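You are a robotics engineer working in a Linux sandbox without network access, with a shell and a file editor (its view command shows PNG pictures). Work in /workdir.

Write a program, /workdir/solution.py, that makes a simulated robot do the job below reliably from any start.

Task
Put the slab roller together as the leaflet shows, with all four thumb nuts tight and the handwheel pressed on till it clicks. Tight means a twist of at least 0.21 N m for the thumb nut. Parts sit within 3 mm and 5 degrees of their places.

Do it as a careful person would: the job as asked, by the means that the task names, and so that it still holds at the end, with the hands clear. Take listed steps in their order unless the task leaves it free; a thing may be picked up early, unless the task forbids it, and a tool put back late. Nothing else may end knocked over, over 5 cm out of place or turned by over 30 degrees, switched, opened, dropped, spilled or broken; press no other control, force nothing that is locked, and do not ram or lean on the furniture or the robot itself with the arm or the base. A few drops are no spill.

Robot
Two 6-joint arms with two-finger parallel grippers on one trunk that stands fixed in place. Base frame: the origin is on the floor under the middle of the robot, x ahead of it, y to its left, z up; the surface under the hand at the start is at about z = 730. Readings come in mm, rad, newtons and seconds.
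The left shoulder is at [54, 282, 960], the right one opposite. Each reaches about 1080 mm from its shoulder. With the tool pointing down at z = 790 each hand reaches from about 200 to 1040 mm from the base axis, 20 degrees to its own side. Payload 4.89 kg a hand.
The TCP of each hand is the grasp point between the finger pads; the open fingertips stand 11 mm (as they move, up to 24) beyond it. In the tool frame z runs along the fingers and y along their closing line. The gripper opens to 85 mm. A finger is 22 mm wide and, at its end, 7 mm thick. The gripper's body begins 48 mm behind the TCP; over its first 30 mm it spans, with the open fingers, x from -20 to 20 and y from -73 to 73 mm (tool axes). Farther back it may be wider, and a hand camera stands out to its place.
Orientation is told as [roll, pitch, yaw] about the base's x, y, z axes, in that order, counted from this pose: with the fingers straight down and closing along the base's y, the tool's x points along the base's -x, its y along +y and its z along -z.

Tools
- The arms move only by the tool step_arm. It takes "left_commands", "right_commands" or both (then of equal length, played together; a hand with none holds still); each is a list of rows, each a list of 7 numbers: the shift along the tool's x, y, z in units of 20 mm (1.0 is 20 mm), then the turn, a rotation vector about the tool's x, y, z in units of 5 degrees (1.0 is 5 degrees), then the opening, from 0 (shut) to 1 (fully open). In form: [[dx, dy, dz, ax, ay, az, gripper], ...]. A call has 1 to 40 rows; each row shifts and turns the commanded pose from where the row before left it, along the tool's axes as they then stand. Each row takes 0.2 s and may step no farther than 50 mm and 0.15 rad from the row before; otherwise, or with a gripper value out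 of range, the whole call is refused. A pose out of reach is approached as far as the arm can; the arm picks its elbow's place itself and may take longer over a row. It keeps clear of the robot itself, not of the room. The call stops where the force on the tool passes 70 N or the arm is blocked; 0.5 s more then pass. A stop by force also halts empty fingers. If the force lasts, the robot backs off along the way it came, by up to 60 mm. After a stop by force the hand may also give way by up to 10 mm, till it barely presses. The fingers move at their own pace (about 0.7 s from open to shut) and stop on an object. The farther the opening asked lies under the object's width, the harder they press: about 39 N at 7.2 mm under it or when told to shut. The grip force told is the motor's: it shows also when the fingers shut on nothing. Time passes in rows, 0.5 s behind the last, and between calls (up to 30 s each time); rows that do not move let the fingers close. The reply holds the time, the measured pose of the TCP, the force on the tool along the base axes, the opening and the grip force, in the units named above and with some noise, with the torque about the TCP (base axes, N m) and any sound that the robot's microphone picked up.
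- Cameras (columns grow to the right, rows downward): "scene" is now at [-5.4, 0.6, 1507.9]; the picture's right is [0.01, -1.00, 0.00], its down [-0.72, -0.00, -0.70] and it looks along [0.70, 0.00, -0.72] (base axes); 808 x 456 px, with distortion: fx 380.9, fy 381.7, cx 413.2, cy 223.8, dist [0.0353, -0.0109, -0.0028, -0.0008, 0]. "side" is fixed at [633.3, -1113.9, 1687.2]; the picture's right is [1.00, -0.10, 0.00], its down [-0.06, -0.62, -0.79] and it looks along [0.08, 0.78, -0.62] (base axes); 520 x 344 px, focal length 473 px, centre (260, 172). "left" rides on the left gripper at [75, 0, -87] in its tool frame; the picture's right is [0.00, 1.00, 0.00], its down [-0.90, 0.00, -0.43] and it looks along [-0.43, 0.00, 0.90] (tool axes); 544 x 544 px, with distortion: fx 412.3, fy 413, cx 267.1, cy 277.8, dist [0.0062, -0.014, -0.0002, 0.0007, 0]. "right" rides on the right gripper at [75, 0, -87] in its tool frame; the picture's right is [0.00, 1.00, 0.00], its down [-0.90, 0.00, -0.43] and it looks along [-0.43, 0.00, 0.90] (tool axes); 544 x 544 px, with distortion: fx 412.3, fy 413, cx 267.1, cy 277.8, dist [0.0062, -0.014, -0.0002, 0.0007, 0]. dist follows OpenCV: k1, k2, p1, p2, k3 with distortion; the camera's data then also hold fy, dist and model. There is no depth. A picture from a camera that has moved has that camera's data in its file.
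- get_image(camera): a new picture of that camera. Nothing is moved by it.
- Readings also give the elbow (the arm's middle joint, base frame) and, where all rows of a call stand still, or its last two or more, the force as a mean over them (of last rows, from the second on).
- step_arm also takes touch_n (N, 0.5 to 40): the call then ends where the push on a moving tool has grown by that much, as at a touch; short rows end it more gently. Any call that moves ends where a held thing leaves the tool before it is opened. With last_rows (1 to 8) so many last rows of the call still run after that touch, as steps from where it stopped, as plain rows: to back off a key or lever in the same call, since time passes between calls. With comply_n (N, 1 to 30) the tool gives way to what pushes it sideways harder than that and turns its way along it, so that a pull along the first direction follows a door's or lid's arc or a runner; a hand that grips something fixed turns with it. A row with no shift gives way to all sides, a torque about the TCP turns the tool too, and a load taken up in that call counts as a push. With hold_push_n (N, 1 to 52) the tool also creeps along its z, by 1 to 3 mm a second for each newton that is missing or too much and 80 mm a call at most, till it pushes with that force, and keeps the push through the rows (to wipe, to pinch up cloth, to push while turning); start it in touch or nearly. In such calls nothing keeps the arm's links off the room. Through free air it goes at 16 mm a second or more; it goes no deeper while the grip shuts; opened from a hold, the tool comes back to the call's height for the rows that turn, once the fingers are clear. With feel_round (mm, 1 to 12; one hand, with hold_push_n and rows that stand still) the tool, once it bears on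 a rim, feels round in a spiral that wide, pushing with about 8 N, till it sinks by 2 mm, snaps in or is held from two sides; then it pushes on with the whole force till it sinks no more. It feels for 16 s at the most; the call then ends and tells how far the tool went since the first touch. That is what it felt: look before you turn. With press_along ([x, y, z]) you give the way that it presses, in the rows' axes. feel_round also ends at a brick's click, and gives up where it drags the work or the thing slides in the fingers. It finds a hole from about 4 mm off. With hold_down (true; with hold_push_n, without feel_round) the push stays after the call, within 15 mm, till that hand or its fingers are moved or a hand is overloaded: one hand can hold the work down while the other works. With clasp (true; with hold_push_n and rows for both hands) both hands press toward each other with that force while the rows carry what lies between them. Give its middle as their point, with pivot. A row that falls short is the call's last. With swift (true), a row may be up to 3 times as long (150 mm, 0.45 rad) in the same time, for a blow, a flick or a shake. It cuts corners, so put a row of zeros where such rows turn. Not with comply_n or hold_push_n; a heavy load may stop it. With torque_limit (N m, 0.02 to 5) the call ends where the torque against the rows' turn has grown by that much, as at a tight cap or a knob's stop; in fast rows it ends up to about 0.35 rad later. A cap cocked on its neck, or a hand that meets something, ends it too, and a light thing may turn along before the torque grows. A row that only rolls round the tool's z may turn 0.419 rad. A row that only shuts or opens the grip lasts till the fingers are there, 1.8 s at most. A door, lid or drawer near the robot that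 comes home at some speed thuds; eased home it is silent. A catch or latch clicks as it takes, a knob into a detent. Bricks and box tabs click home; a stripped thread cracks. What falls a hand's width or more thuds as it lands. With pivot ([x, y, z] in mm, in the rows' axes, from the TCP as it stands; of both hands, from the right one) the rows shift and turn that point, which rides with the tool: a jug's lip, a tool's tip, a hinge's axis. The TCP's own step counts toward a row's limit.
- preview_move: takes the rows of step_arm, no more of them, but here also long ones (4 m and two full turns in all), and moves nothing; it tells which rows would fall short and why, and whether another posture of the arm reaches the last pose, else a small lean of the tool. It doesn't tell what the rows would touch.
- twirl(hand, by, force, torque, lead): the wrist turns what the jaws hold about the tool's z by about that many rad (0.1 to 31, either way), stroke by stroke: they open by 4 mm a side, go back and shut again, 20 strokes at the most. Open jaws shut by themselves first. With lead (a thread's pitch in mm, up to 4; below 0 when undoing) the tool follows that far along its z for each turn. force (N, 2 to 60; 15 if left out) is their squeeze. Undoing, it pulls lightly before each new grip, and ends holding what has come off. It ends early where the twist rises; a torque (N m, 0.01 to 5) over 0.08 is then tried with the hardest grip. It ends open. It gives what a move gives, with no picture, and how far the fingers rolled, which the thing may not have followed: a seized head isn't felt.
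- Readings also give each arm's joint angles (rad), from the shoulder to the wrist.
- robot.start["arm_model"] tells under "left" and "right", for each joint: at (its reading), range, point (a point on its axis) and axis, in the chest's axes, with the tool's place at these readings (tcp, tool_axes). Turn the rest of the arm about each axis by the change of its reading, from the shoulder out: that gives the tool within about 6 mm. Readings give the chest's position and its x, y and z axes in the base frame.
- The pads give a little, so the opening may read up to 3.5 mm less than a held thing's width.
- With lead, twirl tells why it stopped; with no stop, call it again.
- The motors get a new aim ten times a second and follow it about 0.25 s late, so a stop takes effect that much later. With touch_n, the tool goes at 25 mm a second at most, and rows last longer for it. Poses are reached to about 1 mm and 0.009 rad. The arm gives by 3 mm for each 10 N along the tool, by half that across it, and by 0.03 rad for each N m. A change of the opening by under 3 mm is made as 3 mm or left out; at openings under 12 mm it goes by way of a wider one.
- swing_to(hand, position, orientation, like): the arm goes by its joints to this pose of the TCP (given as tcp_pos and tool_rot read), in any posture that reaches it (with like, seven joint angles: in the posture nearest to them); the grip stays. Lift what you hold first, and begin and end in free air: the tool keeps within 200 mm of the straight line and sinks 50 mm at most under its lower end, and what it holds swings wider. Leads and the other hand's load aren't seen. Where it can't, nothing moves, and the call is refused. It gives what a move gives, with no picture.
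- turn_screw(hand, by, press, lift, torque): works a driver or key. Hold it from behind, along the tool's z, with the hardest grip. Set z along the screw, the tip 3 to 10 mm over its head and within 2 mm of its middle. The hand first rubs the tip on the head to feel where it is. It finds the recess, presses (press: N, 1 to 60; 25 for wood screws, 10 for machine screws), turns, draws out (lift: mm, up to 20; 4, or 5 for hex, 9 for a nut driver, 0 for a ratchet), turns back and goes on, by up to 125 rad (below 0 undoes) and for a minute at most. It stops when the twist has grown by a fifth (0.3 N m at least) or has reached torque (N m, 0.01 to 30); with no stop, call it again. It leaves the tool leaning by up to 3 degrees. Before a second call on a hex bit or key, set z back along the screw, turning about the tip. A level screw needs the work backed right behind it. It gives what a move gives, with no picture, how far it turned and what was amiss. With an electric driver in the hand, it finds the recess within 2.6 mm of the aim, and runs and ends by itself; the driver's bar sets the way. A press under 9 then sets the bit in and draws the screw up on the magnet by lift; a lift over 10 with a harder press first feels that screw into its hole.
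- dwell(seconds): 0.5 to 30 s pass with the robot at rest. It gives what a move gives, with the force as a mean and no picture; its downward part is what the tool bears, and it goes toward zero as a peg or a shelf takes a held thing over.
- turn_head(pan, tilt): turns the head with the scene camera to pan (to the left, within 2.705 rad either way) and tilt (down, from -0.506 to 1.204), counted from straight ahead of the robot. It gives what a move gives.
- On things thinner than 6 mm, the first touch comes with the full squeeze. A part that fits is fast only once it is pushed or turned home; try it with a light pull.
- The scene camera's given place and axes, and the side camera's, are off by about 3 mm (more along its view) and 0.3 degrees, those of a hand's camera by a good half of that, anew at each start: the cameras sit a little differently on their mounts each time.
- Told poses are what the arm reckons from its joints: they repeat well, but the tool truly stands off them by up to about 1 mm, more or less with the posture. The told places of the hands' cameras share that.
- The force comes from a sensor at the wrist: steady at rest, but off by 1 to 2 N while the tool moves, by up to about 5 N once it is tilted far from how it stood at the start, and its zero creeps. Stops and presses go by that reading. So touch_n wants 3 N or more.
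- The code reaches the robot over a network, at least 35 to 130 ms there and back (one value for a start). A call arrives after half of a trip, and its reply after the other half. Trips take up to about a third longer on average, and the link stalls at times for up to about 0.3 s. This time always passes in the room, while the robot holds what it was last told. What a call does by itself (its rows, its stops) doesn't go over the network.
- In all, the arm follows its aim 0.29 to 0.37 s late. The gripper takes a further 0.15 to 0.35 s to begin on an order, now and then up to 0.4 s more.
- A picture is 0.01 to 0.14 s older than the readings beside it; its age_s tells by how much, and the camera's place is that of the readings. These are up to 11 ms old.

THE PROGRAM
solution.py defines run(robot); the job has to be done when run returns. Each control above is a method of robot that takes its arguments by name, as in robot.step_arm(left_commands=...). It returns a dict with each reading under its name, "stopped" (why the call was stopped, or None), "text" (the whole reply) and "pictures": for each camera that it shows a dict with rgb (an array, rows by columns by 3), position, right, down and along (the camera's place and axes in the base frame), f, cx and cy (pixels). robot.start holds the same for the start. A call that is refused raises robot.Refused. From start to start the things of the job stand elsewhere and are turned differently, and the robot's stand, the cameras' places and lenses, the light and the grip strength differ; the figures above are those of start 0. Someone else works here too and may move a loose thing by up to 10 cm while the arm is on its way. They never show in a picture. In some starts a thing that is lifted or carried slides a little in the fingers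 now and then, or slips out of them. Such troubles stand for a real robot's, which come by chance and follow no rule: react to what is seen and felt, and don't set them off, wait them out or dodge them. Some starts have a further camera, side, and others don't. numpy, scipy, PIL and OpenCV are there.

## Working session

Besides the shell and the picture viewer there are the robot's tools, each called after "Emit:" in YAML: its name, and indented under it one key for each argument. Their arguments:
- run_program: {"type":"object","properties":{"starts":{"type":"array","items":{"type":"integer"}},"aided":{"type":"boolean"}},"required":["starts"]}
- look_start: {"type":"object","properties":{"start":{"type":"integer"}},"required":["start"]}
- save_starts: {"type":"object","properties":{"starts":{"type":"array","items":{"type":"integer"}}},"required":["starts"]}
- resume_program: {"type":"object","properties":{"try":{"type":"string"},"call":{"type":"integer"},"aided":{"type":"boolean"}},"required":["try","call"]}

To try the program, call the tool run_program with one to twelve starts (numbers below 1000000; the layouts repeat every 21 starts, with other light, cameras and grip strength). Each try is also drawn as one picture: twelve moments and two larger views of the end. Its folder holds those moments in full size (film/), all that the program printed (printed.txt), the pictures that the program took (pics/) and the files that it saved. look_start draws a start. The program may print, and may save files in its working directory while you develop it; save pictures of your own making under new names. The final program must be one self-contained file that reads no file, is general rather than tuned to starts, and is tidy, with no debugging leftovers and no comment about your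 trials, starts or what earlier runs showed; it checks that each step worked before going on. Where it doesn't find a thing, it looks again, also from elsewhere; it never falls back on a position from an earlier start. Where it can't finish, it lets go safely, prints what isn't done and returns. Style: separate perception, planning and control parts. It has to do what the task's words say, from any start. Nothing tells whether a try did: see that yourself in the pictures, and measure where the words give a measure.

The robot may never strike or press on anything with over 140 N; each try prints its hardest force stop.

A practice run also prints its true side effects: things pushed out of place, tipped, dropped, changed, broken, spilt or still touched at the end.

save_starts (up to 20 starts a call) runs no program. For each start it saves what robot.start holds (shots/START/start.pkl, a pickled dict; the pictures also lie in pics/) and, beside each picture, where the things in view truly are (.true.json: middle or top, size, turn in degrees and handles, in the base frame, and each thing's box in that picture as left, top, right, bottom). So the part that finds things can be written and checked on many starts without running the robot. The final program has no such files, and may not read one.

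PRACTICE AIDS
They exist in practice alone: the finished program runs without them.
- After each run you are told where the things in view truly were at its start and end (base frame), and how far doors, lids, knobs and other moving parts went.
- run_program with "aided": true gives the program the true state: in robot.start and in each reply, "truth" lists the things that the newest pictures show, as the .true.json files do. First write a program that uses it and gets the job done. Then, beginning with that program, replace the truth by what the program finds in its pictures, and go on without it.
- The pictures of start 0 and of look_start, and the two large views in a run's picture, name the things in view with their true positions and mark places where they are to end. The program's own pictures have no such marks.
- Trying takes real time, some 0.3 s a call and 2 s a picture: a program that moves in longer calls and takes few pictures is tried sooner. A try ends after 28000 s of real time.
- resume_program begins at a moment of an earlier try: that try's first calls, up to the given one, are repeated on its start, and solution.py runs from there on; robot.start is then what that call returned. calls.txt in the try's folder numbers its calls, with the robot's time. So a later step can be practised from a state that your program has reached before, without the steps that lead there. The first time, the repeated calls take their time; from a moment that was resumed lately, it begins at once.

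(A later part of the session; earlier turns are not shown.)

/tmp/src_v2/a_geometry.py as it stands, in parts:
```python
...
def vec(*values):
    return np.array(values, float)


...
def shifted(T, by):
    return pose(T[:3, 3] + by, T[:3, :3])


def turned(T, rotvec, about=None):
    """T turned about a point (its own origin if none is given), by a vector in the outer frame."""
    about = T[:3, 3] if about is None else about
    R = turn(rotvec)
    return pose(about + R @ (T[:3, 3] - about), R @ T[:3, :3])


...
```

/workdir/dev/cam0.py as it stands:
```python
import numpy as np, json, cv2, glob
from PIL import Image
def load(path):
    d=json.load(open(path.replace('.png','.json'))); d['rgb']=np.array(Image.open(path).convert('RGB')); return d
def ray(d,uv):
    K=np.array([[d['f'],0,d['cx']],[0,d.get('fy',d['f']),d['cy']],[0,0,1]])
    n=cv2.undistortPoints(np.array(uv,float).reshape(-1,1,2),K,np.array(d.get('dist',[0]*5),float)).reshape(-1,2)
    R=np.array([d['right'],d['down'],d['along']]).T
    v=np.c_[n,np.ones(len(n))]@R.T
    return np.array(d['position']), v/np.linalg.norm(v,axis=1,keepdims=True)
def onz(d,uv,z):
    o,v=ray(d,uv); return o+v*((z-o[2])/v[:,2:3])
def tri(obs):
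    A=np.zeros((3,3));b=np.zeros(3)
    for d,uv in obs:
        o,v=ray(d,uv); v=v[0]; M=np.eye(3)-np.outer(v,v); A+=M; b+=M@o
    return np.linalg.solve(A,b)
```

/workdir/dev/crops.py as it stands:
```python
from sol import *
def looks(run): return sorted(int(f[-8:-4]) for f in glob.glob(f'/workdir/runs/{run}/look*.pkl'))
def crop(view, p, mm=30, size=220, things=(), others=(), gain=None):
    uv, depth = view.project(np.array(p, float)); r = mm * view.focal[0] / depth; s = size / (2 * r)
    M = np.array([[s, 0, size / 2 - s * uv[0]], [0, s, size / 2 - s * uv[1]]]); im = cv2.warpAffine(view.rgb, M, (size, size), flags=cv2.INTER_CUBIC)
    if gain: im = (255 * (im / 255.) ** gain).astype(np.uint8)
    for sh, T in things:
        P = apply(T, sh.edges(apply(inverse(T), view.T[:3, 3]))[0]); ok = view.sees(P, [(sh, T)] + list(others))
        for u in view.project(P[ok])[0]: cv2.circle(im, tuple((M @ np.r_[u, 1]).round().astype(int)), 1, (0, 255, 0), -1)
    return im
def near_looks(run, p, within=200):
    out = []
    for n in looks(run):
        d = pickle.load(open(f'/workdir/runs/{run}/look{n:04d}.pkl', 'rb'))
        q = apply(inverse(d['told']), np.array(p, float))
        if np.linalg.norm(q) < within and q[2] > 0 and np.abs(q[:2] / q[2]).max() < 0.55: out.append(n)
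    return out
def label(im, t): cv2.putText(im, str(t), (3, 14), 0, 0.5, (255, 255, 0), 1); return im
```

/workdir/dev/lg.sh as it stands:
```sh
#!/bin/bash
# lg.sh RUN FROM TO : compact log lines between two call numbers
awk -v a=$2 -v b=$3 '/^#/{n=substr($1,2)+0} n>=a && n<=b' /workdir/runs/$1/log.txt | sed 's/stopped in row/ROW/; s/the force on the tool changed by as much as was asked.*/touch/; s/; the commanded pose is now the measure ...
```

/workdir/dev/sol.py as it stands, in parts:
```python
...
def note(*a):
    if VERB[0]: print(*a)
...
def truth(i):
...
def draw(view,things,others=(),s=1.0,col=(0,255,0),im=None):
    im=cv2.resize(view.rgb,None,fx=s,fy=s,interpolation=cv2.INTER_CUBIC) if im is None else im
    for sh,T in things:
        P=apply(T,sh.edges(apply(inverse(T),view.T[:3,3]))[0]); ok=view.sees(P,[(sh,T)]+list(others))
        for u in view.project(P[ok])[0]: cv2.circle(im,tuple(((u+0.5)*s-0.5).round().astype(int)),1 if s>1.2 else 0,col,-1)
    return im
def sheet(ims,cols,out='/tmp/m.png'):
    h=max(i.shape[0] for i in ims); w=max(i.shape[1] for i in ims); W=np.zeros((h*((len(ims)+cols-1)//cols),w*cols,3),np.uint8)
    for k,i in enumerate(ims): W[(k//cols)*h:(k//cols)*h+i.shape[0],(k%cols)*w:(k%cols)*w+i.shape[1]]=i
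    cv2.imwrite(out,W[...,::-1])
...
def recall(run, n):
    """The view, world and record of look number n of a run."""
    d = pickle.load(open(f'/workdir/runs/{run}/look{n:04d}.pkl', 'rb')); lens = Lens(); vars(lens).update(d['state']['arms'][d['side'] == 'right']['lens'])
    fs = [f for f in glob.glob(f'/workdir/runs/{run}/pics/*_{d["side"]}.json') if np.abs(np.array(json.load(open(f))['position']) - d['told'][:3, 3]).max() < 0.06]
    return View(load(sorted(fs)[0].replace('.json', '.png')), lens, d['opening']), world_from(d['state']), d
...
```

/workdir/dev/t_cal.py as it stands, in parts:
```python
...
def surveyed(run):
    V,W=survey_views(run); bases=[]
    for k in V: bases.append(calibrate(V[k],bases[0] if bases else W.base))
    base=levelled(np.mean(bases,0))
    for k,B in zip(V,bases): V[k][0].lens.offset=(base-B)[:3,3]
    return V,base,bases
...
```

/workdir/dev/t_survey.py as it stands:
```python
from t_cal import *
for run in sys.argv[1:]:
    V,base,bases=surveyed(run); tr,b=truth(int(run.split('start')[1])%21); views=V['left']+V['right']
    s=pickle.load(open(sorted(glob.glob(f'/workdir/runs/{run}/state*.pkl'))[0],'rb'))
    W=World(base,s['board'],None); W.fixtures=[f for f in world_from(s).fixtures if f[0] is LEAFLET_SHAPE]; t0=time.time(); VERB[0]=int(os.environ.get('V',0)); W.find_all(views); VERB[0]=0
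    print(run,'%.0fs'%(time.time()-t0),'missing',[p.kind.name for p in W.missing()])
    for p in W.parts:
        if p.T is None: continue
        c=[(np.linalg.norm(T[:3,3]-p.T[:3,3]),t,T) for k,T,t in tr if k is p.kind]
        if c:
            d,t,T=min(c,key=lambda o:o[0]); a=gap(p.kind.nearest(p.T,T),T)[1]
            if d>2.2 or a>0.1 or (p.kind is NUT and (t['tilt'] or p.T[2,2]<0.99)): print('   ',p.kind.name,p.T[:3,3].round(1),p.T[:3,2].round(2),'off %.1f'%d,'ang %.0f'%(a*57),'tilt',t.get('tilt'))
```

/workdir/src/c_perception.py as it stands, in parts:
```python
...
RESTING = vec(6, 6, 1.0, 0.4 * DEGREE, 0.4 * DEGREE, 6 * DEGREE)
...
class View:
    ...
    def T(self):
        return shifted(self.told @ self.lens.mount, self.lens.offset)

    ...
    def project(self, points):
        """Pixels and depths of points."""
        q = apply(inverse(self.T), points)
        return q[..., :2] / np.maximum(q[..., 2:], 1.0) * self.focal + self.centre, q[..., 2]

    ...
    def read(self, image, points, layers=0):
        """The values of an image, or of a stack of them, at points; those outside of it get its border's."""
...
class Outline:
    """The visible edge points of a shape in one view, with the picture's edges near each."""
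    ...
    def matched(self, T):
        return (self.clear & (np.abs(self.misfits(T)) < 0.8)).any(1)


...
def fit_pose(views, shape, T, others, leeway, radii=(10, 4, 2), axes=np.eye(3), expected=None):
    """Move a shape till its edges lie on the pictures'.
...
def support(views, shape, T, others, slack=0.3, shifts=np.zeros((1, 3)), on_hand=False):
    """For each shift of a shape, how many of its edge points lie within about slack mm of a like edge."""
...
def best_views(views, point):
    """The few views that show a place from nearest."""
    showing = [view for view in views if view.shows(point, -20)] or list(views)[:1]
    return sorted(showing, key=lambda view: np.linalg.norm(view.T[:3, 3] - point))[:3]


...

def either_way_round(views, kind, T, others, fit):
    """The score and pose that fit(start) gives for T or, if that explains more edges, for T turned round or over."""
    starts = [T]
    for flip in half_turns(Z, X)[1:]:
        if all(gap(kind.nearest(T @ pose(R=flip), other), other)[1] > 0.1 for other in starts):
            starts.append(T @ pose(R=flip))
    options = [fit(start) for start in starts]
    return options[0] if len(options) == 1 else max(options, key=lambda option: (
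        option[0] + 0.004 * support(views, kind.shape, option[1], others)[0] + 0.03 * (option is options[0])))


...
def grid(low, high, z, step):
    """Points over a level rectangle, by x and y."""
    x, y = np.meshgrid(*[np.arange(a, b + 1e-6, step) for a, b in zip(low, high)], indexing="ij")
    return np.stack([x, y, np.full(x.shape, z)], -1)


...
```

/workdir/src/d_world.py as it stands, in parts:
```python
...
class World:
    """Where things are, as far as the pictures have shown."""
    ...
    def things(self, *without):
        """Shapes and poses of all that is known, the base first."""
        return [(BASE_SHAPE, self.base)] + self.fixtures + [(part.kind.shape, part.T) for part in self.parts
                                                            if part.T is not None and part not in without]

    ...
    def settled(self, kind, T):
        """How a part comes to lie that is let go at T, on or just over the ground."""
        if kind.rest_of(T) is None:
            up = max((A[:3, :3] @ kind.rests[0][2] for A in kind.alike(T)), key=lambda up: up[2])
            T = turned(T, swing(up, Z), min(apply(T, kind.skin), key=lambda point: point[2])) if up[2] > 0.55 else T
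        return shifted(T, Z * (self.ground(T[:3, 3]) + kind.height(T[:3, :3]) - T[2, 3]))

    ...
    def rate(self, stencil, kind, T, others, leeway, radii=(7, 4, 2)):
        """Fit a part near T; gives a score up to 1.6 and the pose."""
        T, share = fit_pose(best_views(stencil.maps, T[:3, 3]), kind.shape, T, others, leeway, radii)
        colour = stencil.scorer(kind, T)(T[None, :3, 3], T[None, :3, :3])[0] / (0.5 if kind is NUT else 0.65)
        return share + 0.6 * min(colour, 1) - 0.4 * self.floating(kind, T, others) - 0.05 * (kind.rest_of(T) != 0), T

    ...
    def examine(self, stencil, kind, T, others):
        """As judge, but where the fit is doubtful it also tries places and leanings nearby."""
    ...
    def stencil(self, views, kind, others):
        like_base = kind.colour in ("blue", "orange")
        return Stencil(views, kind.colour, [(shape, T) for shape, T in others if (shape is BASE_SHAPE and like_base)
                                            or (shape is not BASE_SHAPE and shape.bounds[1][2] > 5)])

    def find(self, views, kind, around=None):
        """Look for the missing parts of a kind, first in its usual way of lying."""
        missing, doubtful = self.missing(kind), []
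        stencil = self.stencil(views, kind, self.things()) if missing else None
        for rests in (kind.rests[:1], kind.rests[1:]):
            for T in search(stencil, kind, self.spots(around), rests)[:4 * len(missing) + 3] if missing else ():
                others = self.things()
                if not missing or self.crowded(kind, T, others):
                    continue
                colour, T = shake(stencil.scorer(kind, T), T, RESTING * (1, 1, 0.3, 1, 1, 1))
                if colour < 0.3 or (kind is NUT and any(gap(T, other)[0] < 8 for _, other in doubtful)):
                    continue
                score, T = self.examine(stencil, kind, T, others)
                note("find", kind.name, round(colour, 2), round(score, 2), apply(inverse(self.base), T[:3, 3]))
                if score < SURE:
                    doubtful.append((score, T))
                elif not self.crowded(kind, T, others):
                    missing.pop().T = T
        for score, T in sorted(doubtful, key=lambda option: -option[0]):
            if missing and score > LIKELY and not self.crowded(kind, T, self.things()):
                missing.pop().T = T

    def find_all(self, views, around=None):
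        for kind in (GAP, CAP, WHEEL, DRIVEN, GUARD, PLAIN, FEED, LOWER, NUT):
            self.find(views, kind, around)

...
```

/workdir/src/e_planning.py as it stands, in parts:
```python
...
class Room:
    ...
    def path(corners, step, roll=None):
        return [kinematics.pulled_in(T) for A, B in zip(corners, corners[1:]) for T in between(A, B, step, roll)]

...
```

```bash
cd /workdir; dev/lg.sh 013_start32 18 75 200 | grep -v "find \|review\|at seat" | head -120
```

```text
#18 48.1 l [758.3 217.9 1087.4] e[-0. -0.9 -0.1] r[-0. -0. -0.1] F[0.1 0.2 0.6] o85.1/85 
#19 look left bias [0.05 0.17 0.27]
#20 51.4 l [838.1 97.8 1055.8] e[-0. 0.1 -0.6] r[0.3 -0.1 -0.2] F[0.4 0.3 0.4] o85.1/85 
#21 look left bias [0.18 0.07 0.14]
#22 54.2 l [869.2 424.4 1042.2] e[0. 0.9 -0.1] r[-0.2 -0. 0.1] F[0.1 0.5 0.6] o85.1/85 
#23 look left bias [0.19 -0.3 0.34]
#24 57.9 l [380.3 539.5 1078.1] e[0.3 -0.5 -1.9] r[0. -0.4 0.2] F[0.9 0.4 0.1] o85.1/85 
#25 61.5 r [757.9 -191.6 1086.5] e[-0. 0.4 -1. ] r[-0.3 0.3 -0.1] F[-0.6 0.2 -0.4] o85.1/85 
#26 look right bias [0.34 0.23 -0.22]
#27 64.3 r [813.7 -41.5 1056.1] e[0.1 0.2 -0.3] r[-0.2 -0.1 0.2] F[-0.4 -0.2 0.3] o85.1/85 
#28 look right bias [0.49 -0.27 -0.82]
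#29 66.9 r [868.5 -397.7 1042.1] e[-0.3 -0.9 -0.3] r[0.2 0. 0.1] F[-0.2 0.3 0. ] o85.1/85 
#30 look right bias [0.24 -0.21 -0.37]
 base 0.81 [-0.21 -0.04 -0.28 -0. -0.01 0.04]
 survey [758.97 13.43 755.47] []
STATE 30
PLAN lower bearing block seat right c3.2 g0.0 w22.0 take 0.1 l0 o14 put 2.3 l0 s27 from [583. 153. 757.] real 89 cpu 21
#31 79.1 r [582.4 152.2 843.4] e[-0. -0.2 -2.2] r[-0.5 0.1 -0. ] F[-0.1 0.5 -0.6] o85.1/85 
#32 80.7 r [582.4 152.1 843.5] e[-0. -0.2 -1.5] r[-0.2 0.1 -0.1] F[0.2 -0.3 -0.1] o36.0/36 
#33 look right bias [0.42 -0.11 -0.28]
 close look lower bearing block 1.57 [-0.37 -0.37 0.07 0.05 0.02 -0.24]
#34 82.0 r [582.4 152. 812. ] e[0.2 -0.1 -0.7] r[0.1 0.2 0.2] F[0.3 -0.5 0.1] o36.0/36 
#35 83.0 r [582.4 152. 812. ] e[0.2 -0.1 -0.7] r[0.1 0.1 0.2] F[0.8 -0.8 0.2] o36.0/36 
#36 85.2 r [582.3 152. 777.8] e[0.1 -0.2 -0.4] r[0.1 0.1 0.2] F[-0.1 0.3 0.3] o36.0/36 {'touch_n': 6} 
#37 86.8 r [582.2 151.9 777.7] e[0. -0.3 -0.4] r[0. -0.2 -0.3] F[0.5 0.3 0.7] o22.0/0 
#38 88.4 r [582.1 151.9 802.1] e[-0.1 -0.2 -0.9] r[0. -0.2 -0.2] F[0.4 -0.5 -1. ] o22.0/0 
#39 92.1 r [758.3 -78.9 952.7] e[-0.6 -0.3 -0. ] r[-0.2 -0.1 -0.1] F[0.2 -0.2 -1.8] o22.0/0 
#40 93.3 r [759.4 -78.5 943.2] e[0.5 0.1 0.2] r[-0.2 -0.2 -0.1] F[0.4 -0.2 -1.1] o22.0/0 {'touch_n': 9} 
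#41 look right bias [0.35 0.02 -0.59]
 in hand lower bearing block 0.77 [-0.32 0.08 0.12 -0.28 0.34 -0.3 ]
 base 0.89 [-0.37 -0.06 -0.2 -0. -0. -0.04]
#42 94.5 r [758.3 -78.6 933.9] e[-0.6 0.1 -0.2] r[0. 0.1 0.2] F[0.4 0.2 -1. ] o22.0/0 
#43 95.5 r [759.5 -78.5 933.6] e[0.4 0.3 -0.6] r[0. 0.1 -0.2] F[0.2 0.2 -0.7] o22.0/0 
#44 96.5 r [758.3 -78.6 934.8] e[-0.5 0.3 0.4] r[0. 0.1 -0.3] F[0. 0.3 -1. ] o22.0/0 
#45 97.5 r [759.6 -79.2 934.4] e[0.5 -0.3 0.4] r[0. 0.1 0.1] F[0.9 -0.1 -0.9] o22.0/0 
#46 98.5 r [758.4 -79.1 934.1] e[-0.3 -0.5 0.2] r[0. 0.1 0.2] F[0.8 -0.3 -1. ] o22.0/0 
#47 104.0 r [758.5 -78.4 818.8] e[-0.1 0.4 -0.2] r[0. 0.1 0.2] F[0.8 -0.1 -1.4] o22.0/0 {'touch_n': 6, 'comply_n': 3} 
 left 26.7 aside [-0.38 0.32 26.69]
#48 105.3 r [758.5 -78.4 818.8] F[0.6 0. -0.3] o30.4/30 
#49 107.1 r [758.1 -78.6 887.3] e[-0.9 0.1 0.5] r[0. 0. 0.] F[0.3 0.2 -0.5] o30.4/30 
#50 look right bias [0.39 0.21 -0.44]
 base 0.86 [-0.27 0.07 -0.06 -0. -0. 0.03]
STATE 50
PLAN lower bearing block REST right c4.8 g0.5 w22.0 take 0.8 l15 o14 put 2.6 l15 s0 from [784. 174. 757.] real 147 cpu 37
#51 125.9 r [761.5 173.8 848.5] e[0.6 0.5 0.1] r[-0.1 -0. -0.3] F[0.5 0.2 1. ] o30.4/30 
#52 127.3 r [761.6 173.6 848.7] e[0.5 0.1 0.3] r[-0.1 -0. -0.2] F[-0.3 -0.5 0.3] o36.4/36 
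#53 look right bias [0.22 0.14 -0.52]
 close look lower bearing block 1.42 [-0.33 -0.01 0.79 0.01 -0.01 -0.16]
#54 129.1 r [769.9 173.2 817.2] e[0.9 -0.2 -0.1] r[-0.1 -0. -0.2] F[0.2 -0.6 0.6] o36.4/36 
#55 130.1 r [768.9 173.5 817.3] e[-0.1 0.1 0. ] r[-0.1 -0. -0.2] F[0.5 0. 1. ] o36.4/36 
#56 132.5 r [778.5 173.4 783.4] e[0.4 0.1 -0.1] r[-0.1 -0. -0.1] F[-0.1 -0.2 1.3] o36.4/36 {'touch_n': 6} 
#57 134.1 r [778.5 173.4 783.5] e[0.3 0. 0. ] r[-0.1 -0. -0.1] F[0.2 -0.7 1.4] o22.0/0 
#58 135.8 r [778.6 173.2 807.7] e[0.3 -0.2 -0.8] r[-0. -0. -0.1] F[0.7 0.1 -1.4] o22.0/0 
#59 139.4 r [604.6 -141.8 951.6] e[0.1 -1. -1.6] r[0.1 -0.1 0.2] F[0. -0.2 -1. ] o22.0/0 
#60 146.1 r [605.2 -141.2 812. ] e[0.7 11.6 8.8] r[0. -0.1 0.3] F[0.6 -1.2 2. ] o22.0/0 {'touch_n': 9} ROW 5 (right hand): touch
 TROUBLE a move was stopped (ROW 5 (right hand): touch
#61 150.4 r [777.8 174.1 953.3] e[-0.2 0.7 -0.2] r[0.2 -0.2 0.2] F[0.7 -1.1 -0.9] o22.0/0 
#62 152.7 r [778. 172.9 911.1] e[-0. -0.5 107.6] r[0.1 -0.2 0.2] F[-0.5 -0.2 0.8] o0.0/0 {'touch_n': 9} ROW 2 (right hand): the held thing left the tool heard: thud
 TROUBLE the lower bearing block has left the fingers
#63 158.2 r [379.1 -539.4 1079.1] e[-0.9 0.6 -0.9] r[0.3 0. -0. ] F[0.5 0.2 -0.4] o0.0/0 
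#64 162.2 l [699.4 173.9 998.7] e[1.4 1. -0.5] r[0.1 -0.3 0.2] F[0.3 0.4 0.5] o85.1/85 
#65 look left bias [0.25 -0.11 0.36]
#66 165.9 l [751.5 247.7 999.1] e[0.8 -0.4 -0.1] r[-0.1 -0. 0.2] F[0.2 0.5 0. ] o85.1/85 
#67 look left bias [0.2 -0.08 0.74]
 base 0.92 [0.54 -0.19 0.42 -0. -0. 0.01]
#68 170.1 l [380.1 538.9 1078.5] e[0.1 -1.1 -1.5] r[-0.3 -0.4 -0.1] F[0.5 0.4 -0.2] o85.1/85 
#69 172.9 r [525. -140.3 998.9] e[-0.2 0.9 -0.3] r[-0.1 0.2 0.1] F[0.3 -0.2 -0.4] o0.0/0 
#70 174.9 r [525.1 -140.5 999. ] e[-0.1 0.4 -0.1] r[0.1 0.2 0.1] F[0.4 -0.6 0. ] o84.8/85 
#71 look right bias [0.13 -0.03 -0.32]
#72 177.8 r [578.3 -216.5 999. ] e[0.5 -0.2 -0.2] r[-0.1 0. 0. ] F[-0.6 0.1 0.6] o84.8/85 
#73 look right bias [0.29 -0.12 -0.11]
 base 0.86 [0.04 -0.25 0.56 -0. -0. -0.14]
PLAN lower bearing block REST right c4.7 g0.5 w22.0 take 0.7 l15 o14 put 2.6 l15 s0 from [782. 175. 758.] real 242 cpu 67
#74 209.8 r [760.5 172.4 849.4] e[1.4 -0.7 -0.1] r[-0.1 0. -0.2] F[0.8 -0.4 0.6] o84.8/85 
#75 211.7 r [760.5 172.3 849.2] e[1. -0.6 -0.2] r[-0.1 -0.1 -0.2] F[1.1 -0.4 0.8] o36.0/36 
```

```bash
cd /workdir; dev/lg.sh 013_start32 75 135 200 | grep -v "at seat" | head -130; ls runs/013_start32/pics | head -60 | tr '\n' ' '
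```

```text
#75 211.7 r [760.5 172.3 849.2] e[1. -0.6 -0.2] r[-0.1 -0.1 -0.2] F[1.1 -0.4 0.8] o36.0/36 
#76 look right bias [0.06 0.03 -0.58]
 close look lower bearing block 1.43 [0.06 0.08 -0.18 0.01 -0.16 0.01]
#77 213.6 r [768.1 173.6 817.8] e[0.6 -0.3 0.5] r[-0.1 -0. -0.2] F[0.5 -0.1 1.1] o36.0/36 
#78 214.6 r [768.1 173.4 817.5] e[0.6 -0.5 0.2] r[-0. -0. -0.2] F[0.5 0.3 0.9] o36.0/36 
#79 217.0 r [776.3 175.2 783.1] e[0.2 0. -0.3] r[-0. -0. -0.1] F[0.4 -0.3 1.1] o36.0/36 {'touch_n': 6} 
#80 218.4 r [776.3 175.3 783.2] e[0.1 0.1 -0.1] r[0. -0.1 -0.1] F[0.5 0. 0.8] o22.0/0 
#81 220.0 r [776.4 175. 807.8] e[0.2 -0.2 -0.5] r[-0. 0. -0.1] F[0.2 -0.2 -0.4] o22.0/0 
#82 225.1 r [610.2 -147.2 952.4] e[0.4 0.3 -0.8] r[-0. -0.1 0.2] F[0.5 -0.2 -0.3] o22.0/0 
#83 231.1 r [610.3 -147.8 828.1] e[0.5 -0.3 24.9] r[-0.1 -0.1 0.2] F[0.5 -0.1 2.6] o22.0/0 {'touch_n': 9} ROW 4 (right hand): touch
 TROUBLE a move was stopped (ROW 4 (right hand): touch
#84 235.2 r [776.7 174.6 953.6] e[0.1 -0.2 0.1] r[0.2 -0.1 0. ] F[0.7 -0.3 -0.5] o22.0/0 
#85 242.0 r [777.1 175.3 803.6] e[0.5 0.5 0.1] r[0.2 0. -0.1] F[-0.1 -0.9 -0.4] o22.0/0 {'touch_n': 9} 
#86 243.9 r [777.3 175.2 787.7] e[0.6 0.3 5.2] r[0.1 0. -0. ] F[0. -0.2 1.3] o22.0/0 {'touch_n': 4} ROW 5 (right hand): touch
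#87 245.3 r [777.2 175.2 787.8] e[0.5 0.3 0.1] r[0.1 0. -0. ] F[-0.2 -0.4 0.8] o36.4/36 
#88 247.1 r [758.7 172.9 853.6] e[-0.6 -0.3 0.2] r[0.1 0. -0. ] F[0.1 -0.4 0. ] o36.4/36 
#89 253.0 r [530.9 -147.8 999.3] e[0.6 0. 0.1] r[0.2 -0.2 -0.1] F[0.5 -0.5 -0.4] o36.4/36 
#90 255.0 r [530.9 -147.6 999.2] e[0.4 0.2 -0. ] r[0.1 -0.1 0. ] F[0.7 0.2 -0.1] o85.1/85 
#91 look right bias [0. 0.02 -0.22]
#92 257.9 r [583.3 -222.7 1000.1] e[0.4 0.3 0.9] r[-0.3 0. -0.1] F[0.1 -0.6 -0.1] o85.1/85 
#93 look right bias [0.14 -0.3 -0.69]
 base 0.81 [-0.01 0.21 0.1 -0. -0. 0.04]
 review driven roller 1.45 0.6
 review thumb nut 1.49 0.7
 review thumb nut 1.48 0.3
 review guard bar 1.6 0.6
PLAN lower bearing block REST right c4.9 g0.5 w22.0 take 0.9 l15 o14 put 2.6 l15 s0 from [783. 176. 758.] real 346 cpu 98
#94 291.6 r [759.4 173.1 849.3] e[-0.4 -0.3 0.3] r[-0.1 0.3 0. ] F[-0.6 -0.8 1.3] o85.1/85 
#95 293.4 r [759.4 173.1 849.3] e[-0.3 -0.2 0.2] r[0. 0.2 0. ] F[-0.3 -0.4 1.3] o35.6/36 
#96 look right bias [0.35 0.15 -0.74]
 close look lower bearing block 1.45 [0.27 0.03 -0.02 0.02 -0.12 -0.24]
#97 295.2 r [768.2 174.4 817.3] e[-0.3 0.1 0.2] r[0. -0.2 0.3] F[0.2 -0.7 0.9] o35.6/36 
#98 296.2 r [768.4 174.5 817.1] e[-0.1 0.2 -0. ] r[0. -0.2 -0.2] F[0.3 -0.8 1.5] o35.6/36 
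#99 298.6 r [777.7 175.6 783.2] e[-0. 0.5 -0.2] r[0. -0.2 -0.2] F[-0.5 -0.6 0.4] o35.6/36 {'touch_n': 6} 
#100 300.1 r [777.8 175.5 783. ] e[0.1 0.2 -0.3] r[0. -0.1 -0.1] F[-0.4 -0.6 0.8] o22.0/0 
#101 301.6 r [777.8 175.5 807.9] e[0.1 0.2 -0.3] r[0. -0.1 -0.1] F[0.5 -0.6 -1.7] o22.0/0 
#102 303.7 r [753.2 126.3 978.7] e[143.5 273.9 0.5] r[2.6 0.5 79.9] F[0.1 -0.5 1.5] o0.0/0 ROW 6 (right hand): the held thing left the tool heard: thud
 TROUBLE the lower bearing block has left the fingers
#103 308.8 r [673.1 126.3 1013.6] e[-0.1 0. 0.4] r[0.1 0.1 0.1] F[0.1 -0.5 0.2] o0.0/0 
#104 310.8 r [673.1 126.3 1013.5] e[-0.1 0. 0.2] r[0.1 -0. 0.1] F[-0.4 -0.5 0.1] o85.1/85 
#105 look right bias [0.29 -0.4 -0.29]
#106 313.6 r [725.7 50.9 1013.2] e[-0.2 -0.3 0. ] r[-0. -0.1 -0. ] F[-1.1 -1. 0.5] o85.1/85 
#107 look right bias [0.1 -0.11 -0.44]
 base 0.85 [-0.13 0.13 0.44 0. -0. 0.17]
 review gap block 1.57 0.3
 review gap block 1.5 0.4
 review bearing cap 1.45 0.7
 review bearing cap 1.39 0.9
 review thumb nut 1.49 1.7
 review feed roller 1.55 0.2
 review feed roller 1.36 2.4
 review feed roller 1.37 0.9
 find lower bearing block 0.59 1.41 [16.29 152.73 2.73]
PLAN lower bearing block REST right c21.7 g2.4 w22.0 take 5.5 l45 o6 put 12.8 l45 s0 from [775. 166. 758.] real 414 cpu 126
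#108 344.8 r [673.8 158.8 826.4] e[-0.6 -0.2 -0.4] r[-0. 0.1 -0. ] F[1. -0.7 1.3] o85.1/85 
#109 346.6 r [673.9 158.8 826.3] e[-0.3 -0.1 -0.4] r[-0. 0. -0.] F[1. 0.1 1. ] o28.4/28 
#110 look right bias [0.3 -0.07 -0.46]
 close look lower bearing block 1.42 [0.16 0.26 -0.66 -12.46 178.55 0.04]
 TROUBLE the lower bearing block cannot be taken that way
PLAN lower bearing block seat left c5.2 g0.2 w22.0 take 1.6 l0 o14 put 2.3 l0 s27 from [775. 166. 758.] real 441 cpu 134
#111 359.0 r [380.7 -540. 1081. ] e[0.7 0. 1. ] r[-0. 0. 0.1] F[0.3 -0.1 -0.4] o28.4/28 
#112 362.8 l [791.3 173.8 843.4] e[-1. -1.9 0.3] r[0.1 -0. -0.1] F[0.6 0.6 0.8] o85.1/85 
#113 364.4 l [792. 174.2 844.2] e[-0. -0.9 1. ] r[0.1 -0.2 -0.1] F[0.4 0.3 0.5] o36.4/36 
#114 look left bias [-0.07 -0.12 0.44]
 close look lower bearing block 1.53 [-0.28 0.07 0.27 0.2 0.1 0.13]
#115 366.9 l [760.7 174. 913.8] e[-0.4 -0.3 0.6] r[0.1 0.1 -0. ] F[0.6 -0.1 0.6] o36.4/36 
#116 372.0 l [769.1 165.4 813.8] e[-0.4 -0.4 0.6] r[0.2 0.2 0. ] F[0.2 0.4 0.9] o36.4/36 {'touch_n': 9} 
#117 373.0 l [770. 165.4 813.7] e[0.5 -0.4 0.5] r[-0.4 0.2 0. ] F[0.3 0.7 0.5] o36.4/36 
#118 375.4 l [769.5 166.6 778.2] e[0.3 0.3 0.3] r[-0.4 0.1 0. ] F[0.2 -0.1 0.9] o36.4/36 {'touch_n': 6} 
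#119 377.0 l [769.4 166.5 778.2] e[0.1 0.1 0.2] r[-0.3 0.1 0. ] F[-0.4 0.2 2.6] o22.0/0 
#120 378.6 l [768.9 166.5 802.9] e[-0.4 0.1 -0.1] r[-0.2 0.1 0. ] F[0.4 0.5 -0.4] o22.0/0 
#121 386.1 l [761. 175.4 953.1] e[0.3 0.5 0.1] r[-0.1 0. 0. ] F[0.4 0.5 -0.9] o22.0/0 {'touch_n': 9} 
#122 387.3 l [753.5 104.8 952.9] e[0.1 -0.5 -0.1] r[0.3 -0.2 0.1] F[0.2 0.4 -1.2] o22.0/0 
#123 388.5 l [753.5 104.8 943. ] e[0.1 -0.5 0.2] r[0.2 -0.2 0.1] F[0.3 -0.2 0. ] o22.0/0 {'touch_n': 9} 
#124 look left bias [-0.01 -0.11 0.12]
 in hand lower bearing block 0.82 [-0.52 -0.02 0.4 -0.15 -0.07 0.1 ]
 base 0.75 [-0.01 0.09 0.42 0. -0. -0.05]
#125 389.7 l [753.3 105.9 934.8] e[0.3 0.4 0.5] r[-0.1 -0.3 0. ] F[0.1 -0.2 -0.3] o22.0/0 
#126 390.7 l [752.6 104.9 934.4] e[-0.2 -0.4 0.4] r[-0.2 0.1 0.1] F[0.3 0.2 0.1] o22.0/0 
#127 391.7 l [752.7 105.5 933.8] e[-0.3 -0.1 -0.2] r[0.3 -0.2 0.1] F[0.9 0.4 -0.1] o22.0/0 
#128 397.1 l [753.2 105.6 819.4] e[0.3 0.1 -0. ] r[0.2 -0.1 0. ] F[0.3 0.2 -0.9] o22.0/0 {'touch_n': 6, 'comply_n': 3} 
 left 27.1 aside [0.24 0.14 27.13]
#129 398.5 l [753.2 105.6 819.5] e[0. 0. 0.1] r[0. 0. 0.] F[0.4 0.3 0.1] o30.4/30 
#130 400.3 l [753. 105.7 886.9] e[-0.1 0.4 -0.5] r[0. 0. 0.] F[-0.1 0.6 -0.2] o30.4/30 
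#131 look left bias [0.13 -0.1 0.28]
 base 0.85 [-0.4 -0.08 0.71 0. -0. 0.03]
STATE 131
PLAN plain roller seat left c1.5 g0.5 w45.0 take 0.3 l15 o14 put 0.1 l0 s0 from [544. 334. 752.] real 492 cpu 136
#132 405.6 l [522.9 335. 831.8] e[0.4 1.3 0.4] r[-0.3 0.3 -0.3] F[-0.1 -0.2 0.8] o30.4/30 
#133 407.1 l [522.9 334.9 831.4] e[0.3 0.8 -0.1] r[-0.2 0.2 -0.2] F[-0.2 -0.4 1.3] o59.2/59 
#134 look left bias [0.21 -0.21 0.39]
 close look plain roller 0.34 [1.61 -0.61 0.01 -0.01 -0. -0.27]
 TROUBLE the plain roller is not where it was
#135 410.4 l [464.1 334.5 987.1] e[0.4 0.7 -0.1] r[-0.1 0. -0.2] F[0.2 0. 0.1] o59.2/59 
000_left.json 000_left.png 000_right.json 000_right.png 000_scene.json 000_scene.png 000_side.json 000_side.png 004_scene.json 004_scene.png 006_left.json 006_left.png 009_left.json 009_left.png 011_left.json 011_left.png 015_right.json 015_right.png 018_right.json 018_right.png 021_right.json 021_right.png 025_left.json 025_left.png 028_left.json 028_left.png 030_left.json 030_left.png 034_right.json 034_right.png 037_right.json 037_right.png 039_right.json 039_right.png 043_right.json 043_right.png 053_right.json 053_right.png 064_right.json 064_right.png 068_right.json 068_right.png 083_left.json 083_left.png 085_left.json 085_left.png 090_right.json 090_right.png 092_right.json 092_right.png 096_right.json 096_right.png 114_right.json 114_right.png 116_right.json 116_right.png 120_right.json 120_right.png 130_right.json 130_right.png 
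```

```bash
cd /workdir/dev; cat > /tmp/t1.py <<'EOF'
import sys; sys.path.insert(0,'/workdir/dev')
from sol import *
ims=[]
for n in (91,93):
    v,W,d=recall('013_start32',n)
    im=draw(v,W.things(),s=1.5)
    for p in ((605,-141,771),(610,-148,787),(605,-153,742)):
        u=v.project(vec(*p))[0]*1.5; cv2.circle(im,tuple(u.astype(int)),4,(255,0,255),-1)
    ims.append(im)
sheet(ims,2)
for p in W.parts:
    if p.T is not None: print(p.kind.name,p.T[:3,3].round(1),p.T[:3,1].round(2))
EOF
python /tmp/t1.py
```

```text
lower bearing block [758.5 -79.  771.5] [0. 1. 0.]
lower bearing block [782.8 175.8 757.6] [-0.08  1.    0.01]
plain roller [543.7 333.8 752. ] [-0.  1. -0.]
gap block [648.6 226.5 767.1] [-0.    1.    0.01]
gap block [783.6 226.3 767.1] [-0.  1.  0.]
driven roller [ 685.3 -246.8  763.3] [-0.  1.  0.]
bearing cap [648.5 279.3 762. ] [-0.  1. -0.]
bearing cap [891.2 359.5 761.2] [-0.99  0.11 -0.  ]
thumb nut [ 928.7 -307.4  742.9] [-0.6  -0.8   0.04]
thumb nut [ 813.1 -243.8  749.7] [0.14 0.99 0.  ]
thumb nut [ 805.9 -170.7  749.8] [-0.01  1.    0.  ]
thumb nut [929.   -6.1 737.5] [-0.09  1.   -0.  ]
feed roller [676.2 388.  753.3] [-0. -1. -0.]
feed roller [614.2 387.3 754.4] [-0.    1.    0.01]
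feed roller [801.6 387.2 753.6] [ 0.  1. -0.]
feed roller [738.5 388.  753.9] [-0.  1. -0.]
guard bar [ 751.6 -254.3  746.1] [ 0.  1. -0.]
handwheel [ 844.7 -352.5  796.6] [0. 1. 0.]
```

View /tmp/m.png

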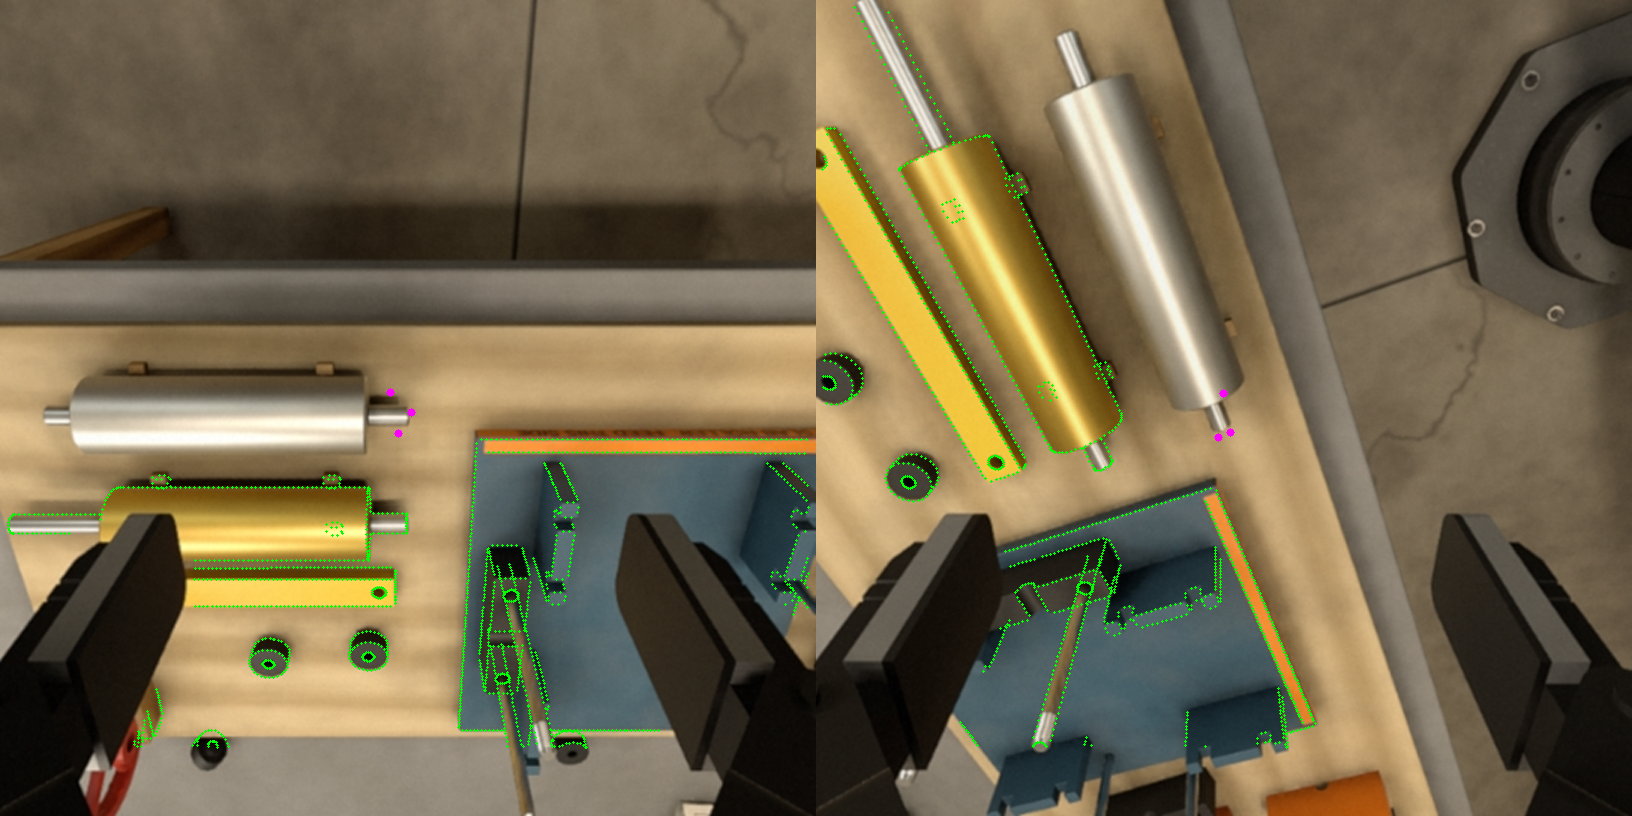

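```bash
cd /workdir/dev; cat t_cal.py; V=1 python t_survey.py 013_start32 | grep "plain"; dev=1; grep "plain" ../runs/013_start32/log.txt | head -20
```

```text
from crops import *
def survey_views(run):
    V={'left':[],'right':[]}; L={k:Lens() for k in V}
    for n in looks(run)[:6]:
        v,W,d=recall(run,n); v.lens=L[d['side']]; V[d['side']].append(v)
    for k in V: V[k][0].learn_cast()
    return V,W
def surveyed(run):
    V,W=survey_views(run); bases=[]
    for k in V: bases.append(calibrate(V[k],bases[0] if bases else W.base))
    base=levelled(np.mean(bases,0))
    for k,B in zip(V,bases): V[k][0].lens.offset=(base-B)[:3,3]
    return V,base,bases
if __name__=='__main__':
  VERB[0]=1
  for run in sys.argv[1:]:
    t0=time.time(); V,base,bases=surveyed(run); tr,b=truth(int(run.split('start')[1])%21)
    for k,B in zip(V,bases):
        m=V[k][0].lens.mount
        print('  ',k,(B[:3,3]-b).round(1),(turn_of(B[:3,:3])*57.3).round(2),'mount',m[:3,3].round(1),(turn_of(m[:3,:3])*57.3).round(2),'%.1fs'%(time.time()-t0))
find plain roller 0.59 0.96 [-150.99 -260.23    6.31]
013_start32 8s missing ['plain roller']
    find plain roller 0.59 0.94 [-151.19 -260.3     6.44]
    find plain roller 0.51 0.91 [-159.55 -251.59   15.72]
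    find plain roller 0.58 1.13 [-215.03  320.43   -3.46]
PLAN plain roller seat left c1.5 g0.5 w45.0 take 0.3 l15 o14 put 0.1 l0 s0 from [544. 334. 752.] real 492 cpu 136
    close look plain roller 0.34 [ 1.61 -0.61  0.01 -0.01 -0.   -0.27]
    TROUBLE the plain roller is not where it was
    find plain roller 0.46 0.67 [-66.64 473.99  -8.25]
    find plain roller 0.32 0.4 [-156.6   487.26   -3.47]
    find plain roller 0.43 0.36 [-207.34  465.51   -8.45]
    find plain roller 0.42 0.51 [-209.    176.98   -5.01]
    at seat plain roller 0.0 0.0 0.0 [0. 0. 0. 0. 0. 0.]
    at seat plain roller 7.0 0.0 0.0 [0. 0. 7. 0. 0. 0.]
    at seat plain roller 14.0 0.0 0.0 [ 0.  0. 14.  0.  0.  0.]
    at seat plain roller 21.0 0.0 0.0 [ 0.  0. 21.  0.  0.  0.]
    at seat plain roller 28.0 0.0 0.0 [ 0.  0. 28.  0.  0.  0.]
    find plain roller 0.55 1.36 [-149.01 -259.95    8.16]
PLAN plain roller seat right c0.6 g0.0 w45.0 take 0.0 l1 o14 put 0.0 l0 s0 from [ 610. -247.  764.] real 540 cpu 146
    close look plain roller 1.44 [-0.22  0.04  0.24 -0.12  0.    0.03]
    in hand plain roller 0.91 [ 1.01  0.03 -0.14  0.    0.03 -0.03]
    at seat plain roller 0.0 0.92 0.61 [ 0.48  0.14 -0.52  0.24  1.79 -0.13]
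```

```bash
cd /workdir/dev; cat > /tmp/t1.py <<'EOF'
import sys; sys.path.insert(0,'/workdir/dev')
from t_cal import *
run=sys.argv[1]; kind=KINDS[sys.argv[2]]
V,base,bases=surveyed(run); views=V['left']+V['right']
s=pickle.load(open(sorted(glob.glob(f'/workdir/runs/{run}/state*.pkl'))[0],'rb'))
W=World(base,s['board'],None); W.find_all(views)
tr,b=truth(int(run.split('start')[1])%21); T=[T for k,T,t in tr if k is kind][0]
for p in W.parts:
    if p.kind is kind: p.T=None
others=W.things(); st=W.stencil(views,kind,others); bv=best_views(st.maps,T[:3,3])
print(T[:3,3], [views.index(v) for v in bv])
for v in bv:
    F,sh=fit_pose([v],kind.shape,T,others,RESTING,(7,4,2)); print(views.index(v),round(sh,2),(F-T)[:3,3])
F,sh=fit_pose(bv,kind.shape,T,others,RESTING,(7,4,2)); print(sh,(F-T)[:3,3]); print(W.rate(st,kind,T,others,RESTING)[0])
ims=[]
for v in bv:
    im=cv2.resize(v.rgb,None,fx=3,fy=3,interpolation=cv2.INTER_CUBIC)
    o=Outline(v,kind.shape,F,others,2)
    if len(o.local):
        for u,m in zip(o.uv,o.matched(F)): cv2.circle(im,tuple(((u+0.5)*3-0.5).round().astype(int)),1,(0,255,0) if m else (255,0,0),-1)
    c=np.clip((v.project(T[:3,3])[0]*3).astype(int),330,544*3-330); ims.append(im[c[1]-330:c[1]+330,c[0]-330:c[0]+330])
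sheet(ims,3)
EOF
python /tmp/t1.py 013_start32 "plain roller"
```

```text
[ 609. -247.  764.] [5, 3, 1]
5 0.83 [ 1.07  0.45 -0.62]
3 0.8 [ 1.35  0.41 -0.64]
1 0.97 [ 1.38 -1.22  0.07]
0.8333333333333334 [ 1.17  0.43 -0.39]
1.3224835296471915
```

View /tmp/m.png

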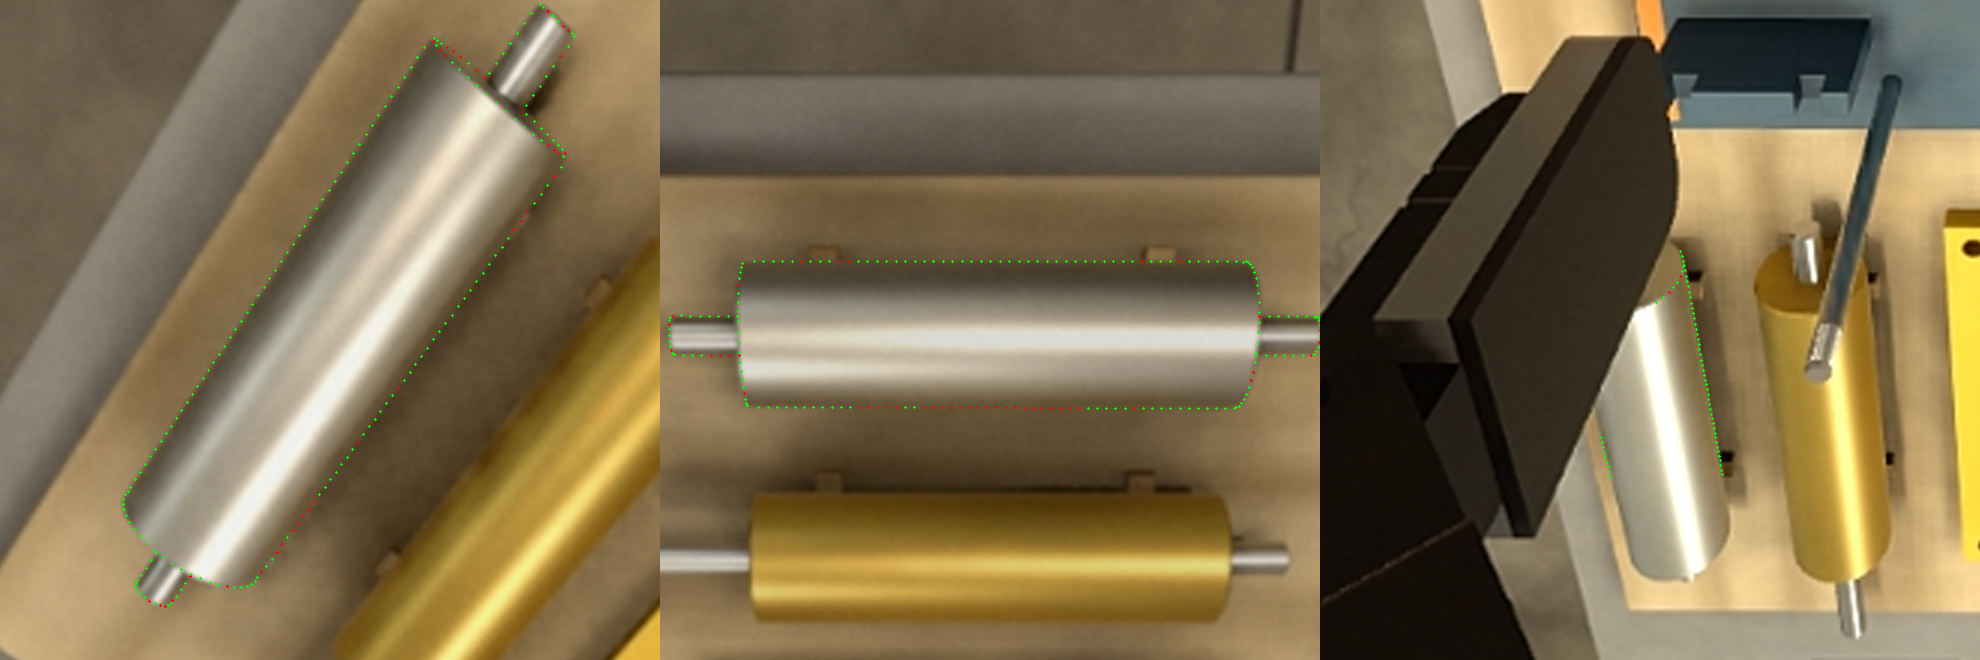

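```bash
cd /workdir; cp -r src /tmp/src_v3; python - <<'EOF'
import re
p='/workdir/src/c_perception.py'; s=open(p).read()
s=s.replace('''def either_way_round(''','''def snap(views, kind, T, others):
    """T moved a little on the ground, to where most of the part's edges meet the pictures'."""
    shifts, options = grid((-12, -12), (12, 12), 0, 1.5).reshape(-1, 3), []
    for yaw in np.arange(-3, 4) * 2.0 / kind.reach:
        scores = support(views, kind.shape, turned(T, Z * yaw), others, 0.8, shifts)
        options.append((scores.max(), shifted(turned(T, Z * yaw), shifts[scores.argmax()])))
    return max(options, key=lambda option: option[0])[1]


def either_way_round(''')
open(p,'w').write(s)
p='/workdir/src/d_world.py'; s=open(p).read()
s=s.replace('''                score, T = self.examine(stencil, kind, T, others)
                note("find"''','''                T = snap(best_views(views, T[:3, 3]), kind, self.settled(kind, T), others)
                score, T = self.examine(stencil, kind, T, others)
                note("find"''')
open(p,'w').write(s)
EOF
cd dev; (python t_survey.py 013_start21 013_start31 013_start32 012_start0 012_start11 > /tmp/a.txt 2>&1 &) ; python t_survey.py 013_start33 013_start35 013_start36 012_start12 012_start14; sleep 8; cat /tmp/a.txt
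```

```text
013_start33 9s missing []
    thumb nut [1004.2 -249.8  739.4] [0. 0. 1.] off 80.6 ang 0 tilt 0
013_start35 21s missing []
    plain roller [ 460.  -246.8  766. ] [ 0. -0.  1.] off 2.2 ang 0 tilt 90
    thumb nut [ 780.5 -189.4  742.2] [1.   0.01 0.01] off 2.2 ang 1 tilt 90
    thumb nut [ 776.6 -276.2  740.9] [0.75 0.05 0.66] off 3.1 ang 3 tilt 49
    thumb nut [ 673.8 -302.   749.4] [ 0. -0.  1.] off 104.0 ang 49 tilt 49
    thumb nut [801.3   5.1 737.3] [ 0. -0.  1.] off 2.4 ang 0 tilt 0
    feed roller [463.2 385.2 756.7] [-0.    0.01  1.  ] off 2.6 ang 1 tilt 90
    feed roller [525.  385.8 756.6] [-0.    0.01  1.  ] off 2.3 ang 1 tilt 90
    guard bar [ 602.  -255.8  746.7] [ 0. -0.  1.] off 2.5 ang 0 tilt 0
013_start36 12s missing []
    thumb nut [ 829.6 -366.4  742.8] [ 0.88  0.48 -0.01] off 0.7 ang 28 tilt 90
    thumb nut [ 749.5 -360.   749.6] [ 0. -0.  1.] off 80.0 ang 89 tilt 90
012_start12 8s missing []
    thumb nut [1005.2 -249.5  738.7] [ 0. -0.  1.] off 80.4 ang 0 tilt 0
012_start14 20s missing ['lower bearing block']
    thumb nut [ 774.2 -275.3  741.6] [0.75 0.08 0.66] off 0.6 ang 4 tilt 49
    thumb nut [ 778.4 -188.6  742.7] [ 1.    0.   -0.01] off 1.0 ang 0 tilt 90
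    thumb nut [ 672.2 -301.1  749.7] [0. 0. 1.] off 105.4 ang 49 tilt 49
```

```bash
cd /workdir/dev; sleep 20; cat /tmp/a.txt;  V=1 python t_survey.py 012_start14 | grep "lower"
```

```text
013_start21 22s missing []
    thumb nut [ 929.  -342.1  743.1] [ 1.    0.02 -0.01] off 137.2 ang 90 tilt 0
    thumb nut [919.5  21.7 744.9] [-0.97 -0.01 -0.26] off 5.4 ang 161 tilt 57
013_start31 17s missing []
    thumb nut [825.7   4.7 745.6] [-0.91 -0.12 -0.41] off 4.5 ang 163 tilt 51
    thumb nut [ 844.1 -398.2  738.5] [-0.01  0.01 -1.  ] off 128.8 ang 178 tilt 0
013_start32 11s missing []
    thumb nut [ 924.4 -304.2  743.5] [ 0.79 -0.61 -0.02] off 1.0 ang 38 tilt 90
    thumb nut [ 812.9 -243.7  749.3] [0. 0. 1.] off 73.1 ang 0 tilt 0
012_start0 14s missing []
    thumb nut [ 928.9 -342.6  743.2] [ 1.   -0.01  0.01] off 137.2 ang 89 tilt 0
    thumb nut [922.9  18.2 742.1] [ 0.83 -0.12  0.54] off 0.8 ang 7 tilt 57
012_start11 10s missing []
    thumb nut [ 929.  -308.3  743.9] [-0.79  0.62 -0.01] off 6.0 ang 141 tilt 90
    thumb nut [ 812.7 -244.2  750.1] [ 0. -0.  1.] off 73.6 ang 0 tilt 0
find lower bearing block 0.74 1.54 [ 24.62 160.17   1.63]
find lower bearing block 0.34 0.16 [ 161.16 -205.96   -9.99]
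find lower bearing block 0.33 0.68 [-234.04  -87.94   -9.7 ]
find lower bearing block 0.43 0.27 [-192.93  160.13   24.75]
find lower bearing block 0.35 0.74 [-191.87  154.9    -3.79]
012_start14 18s missing ['lower bearing block']
```

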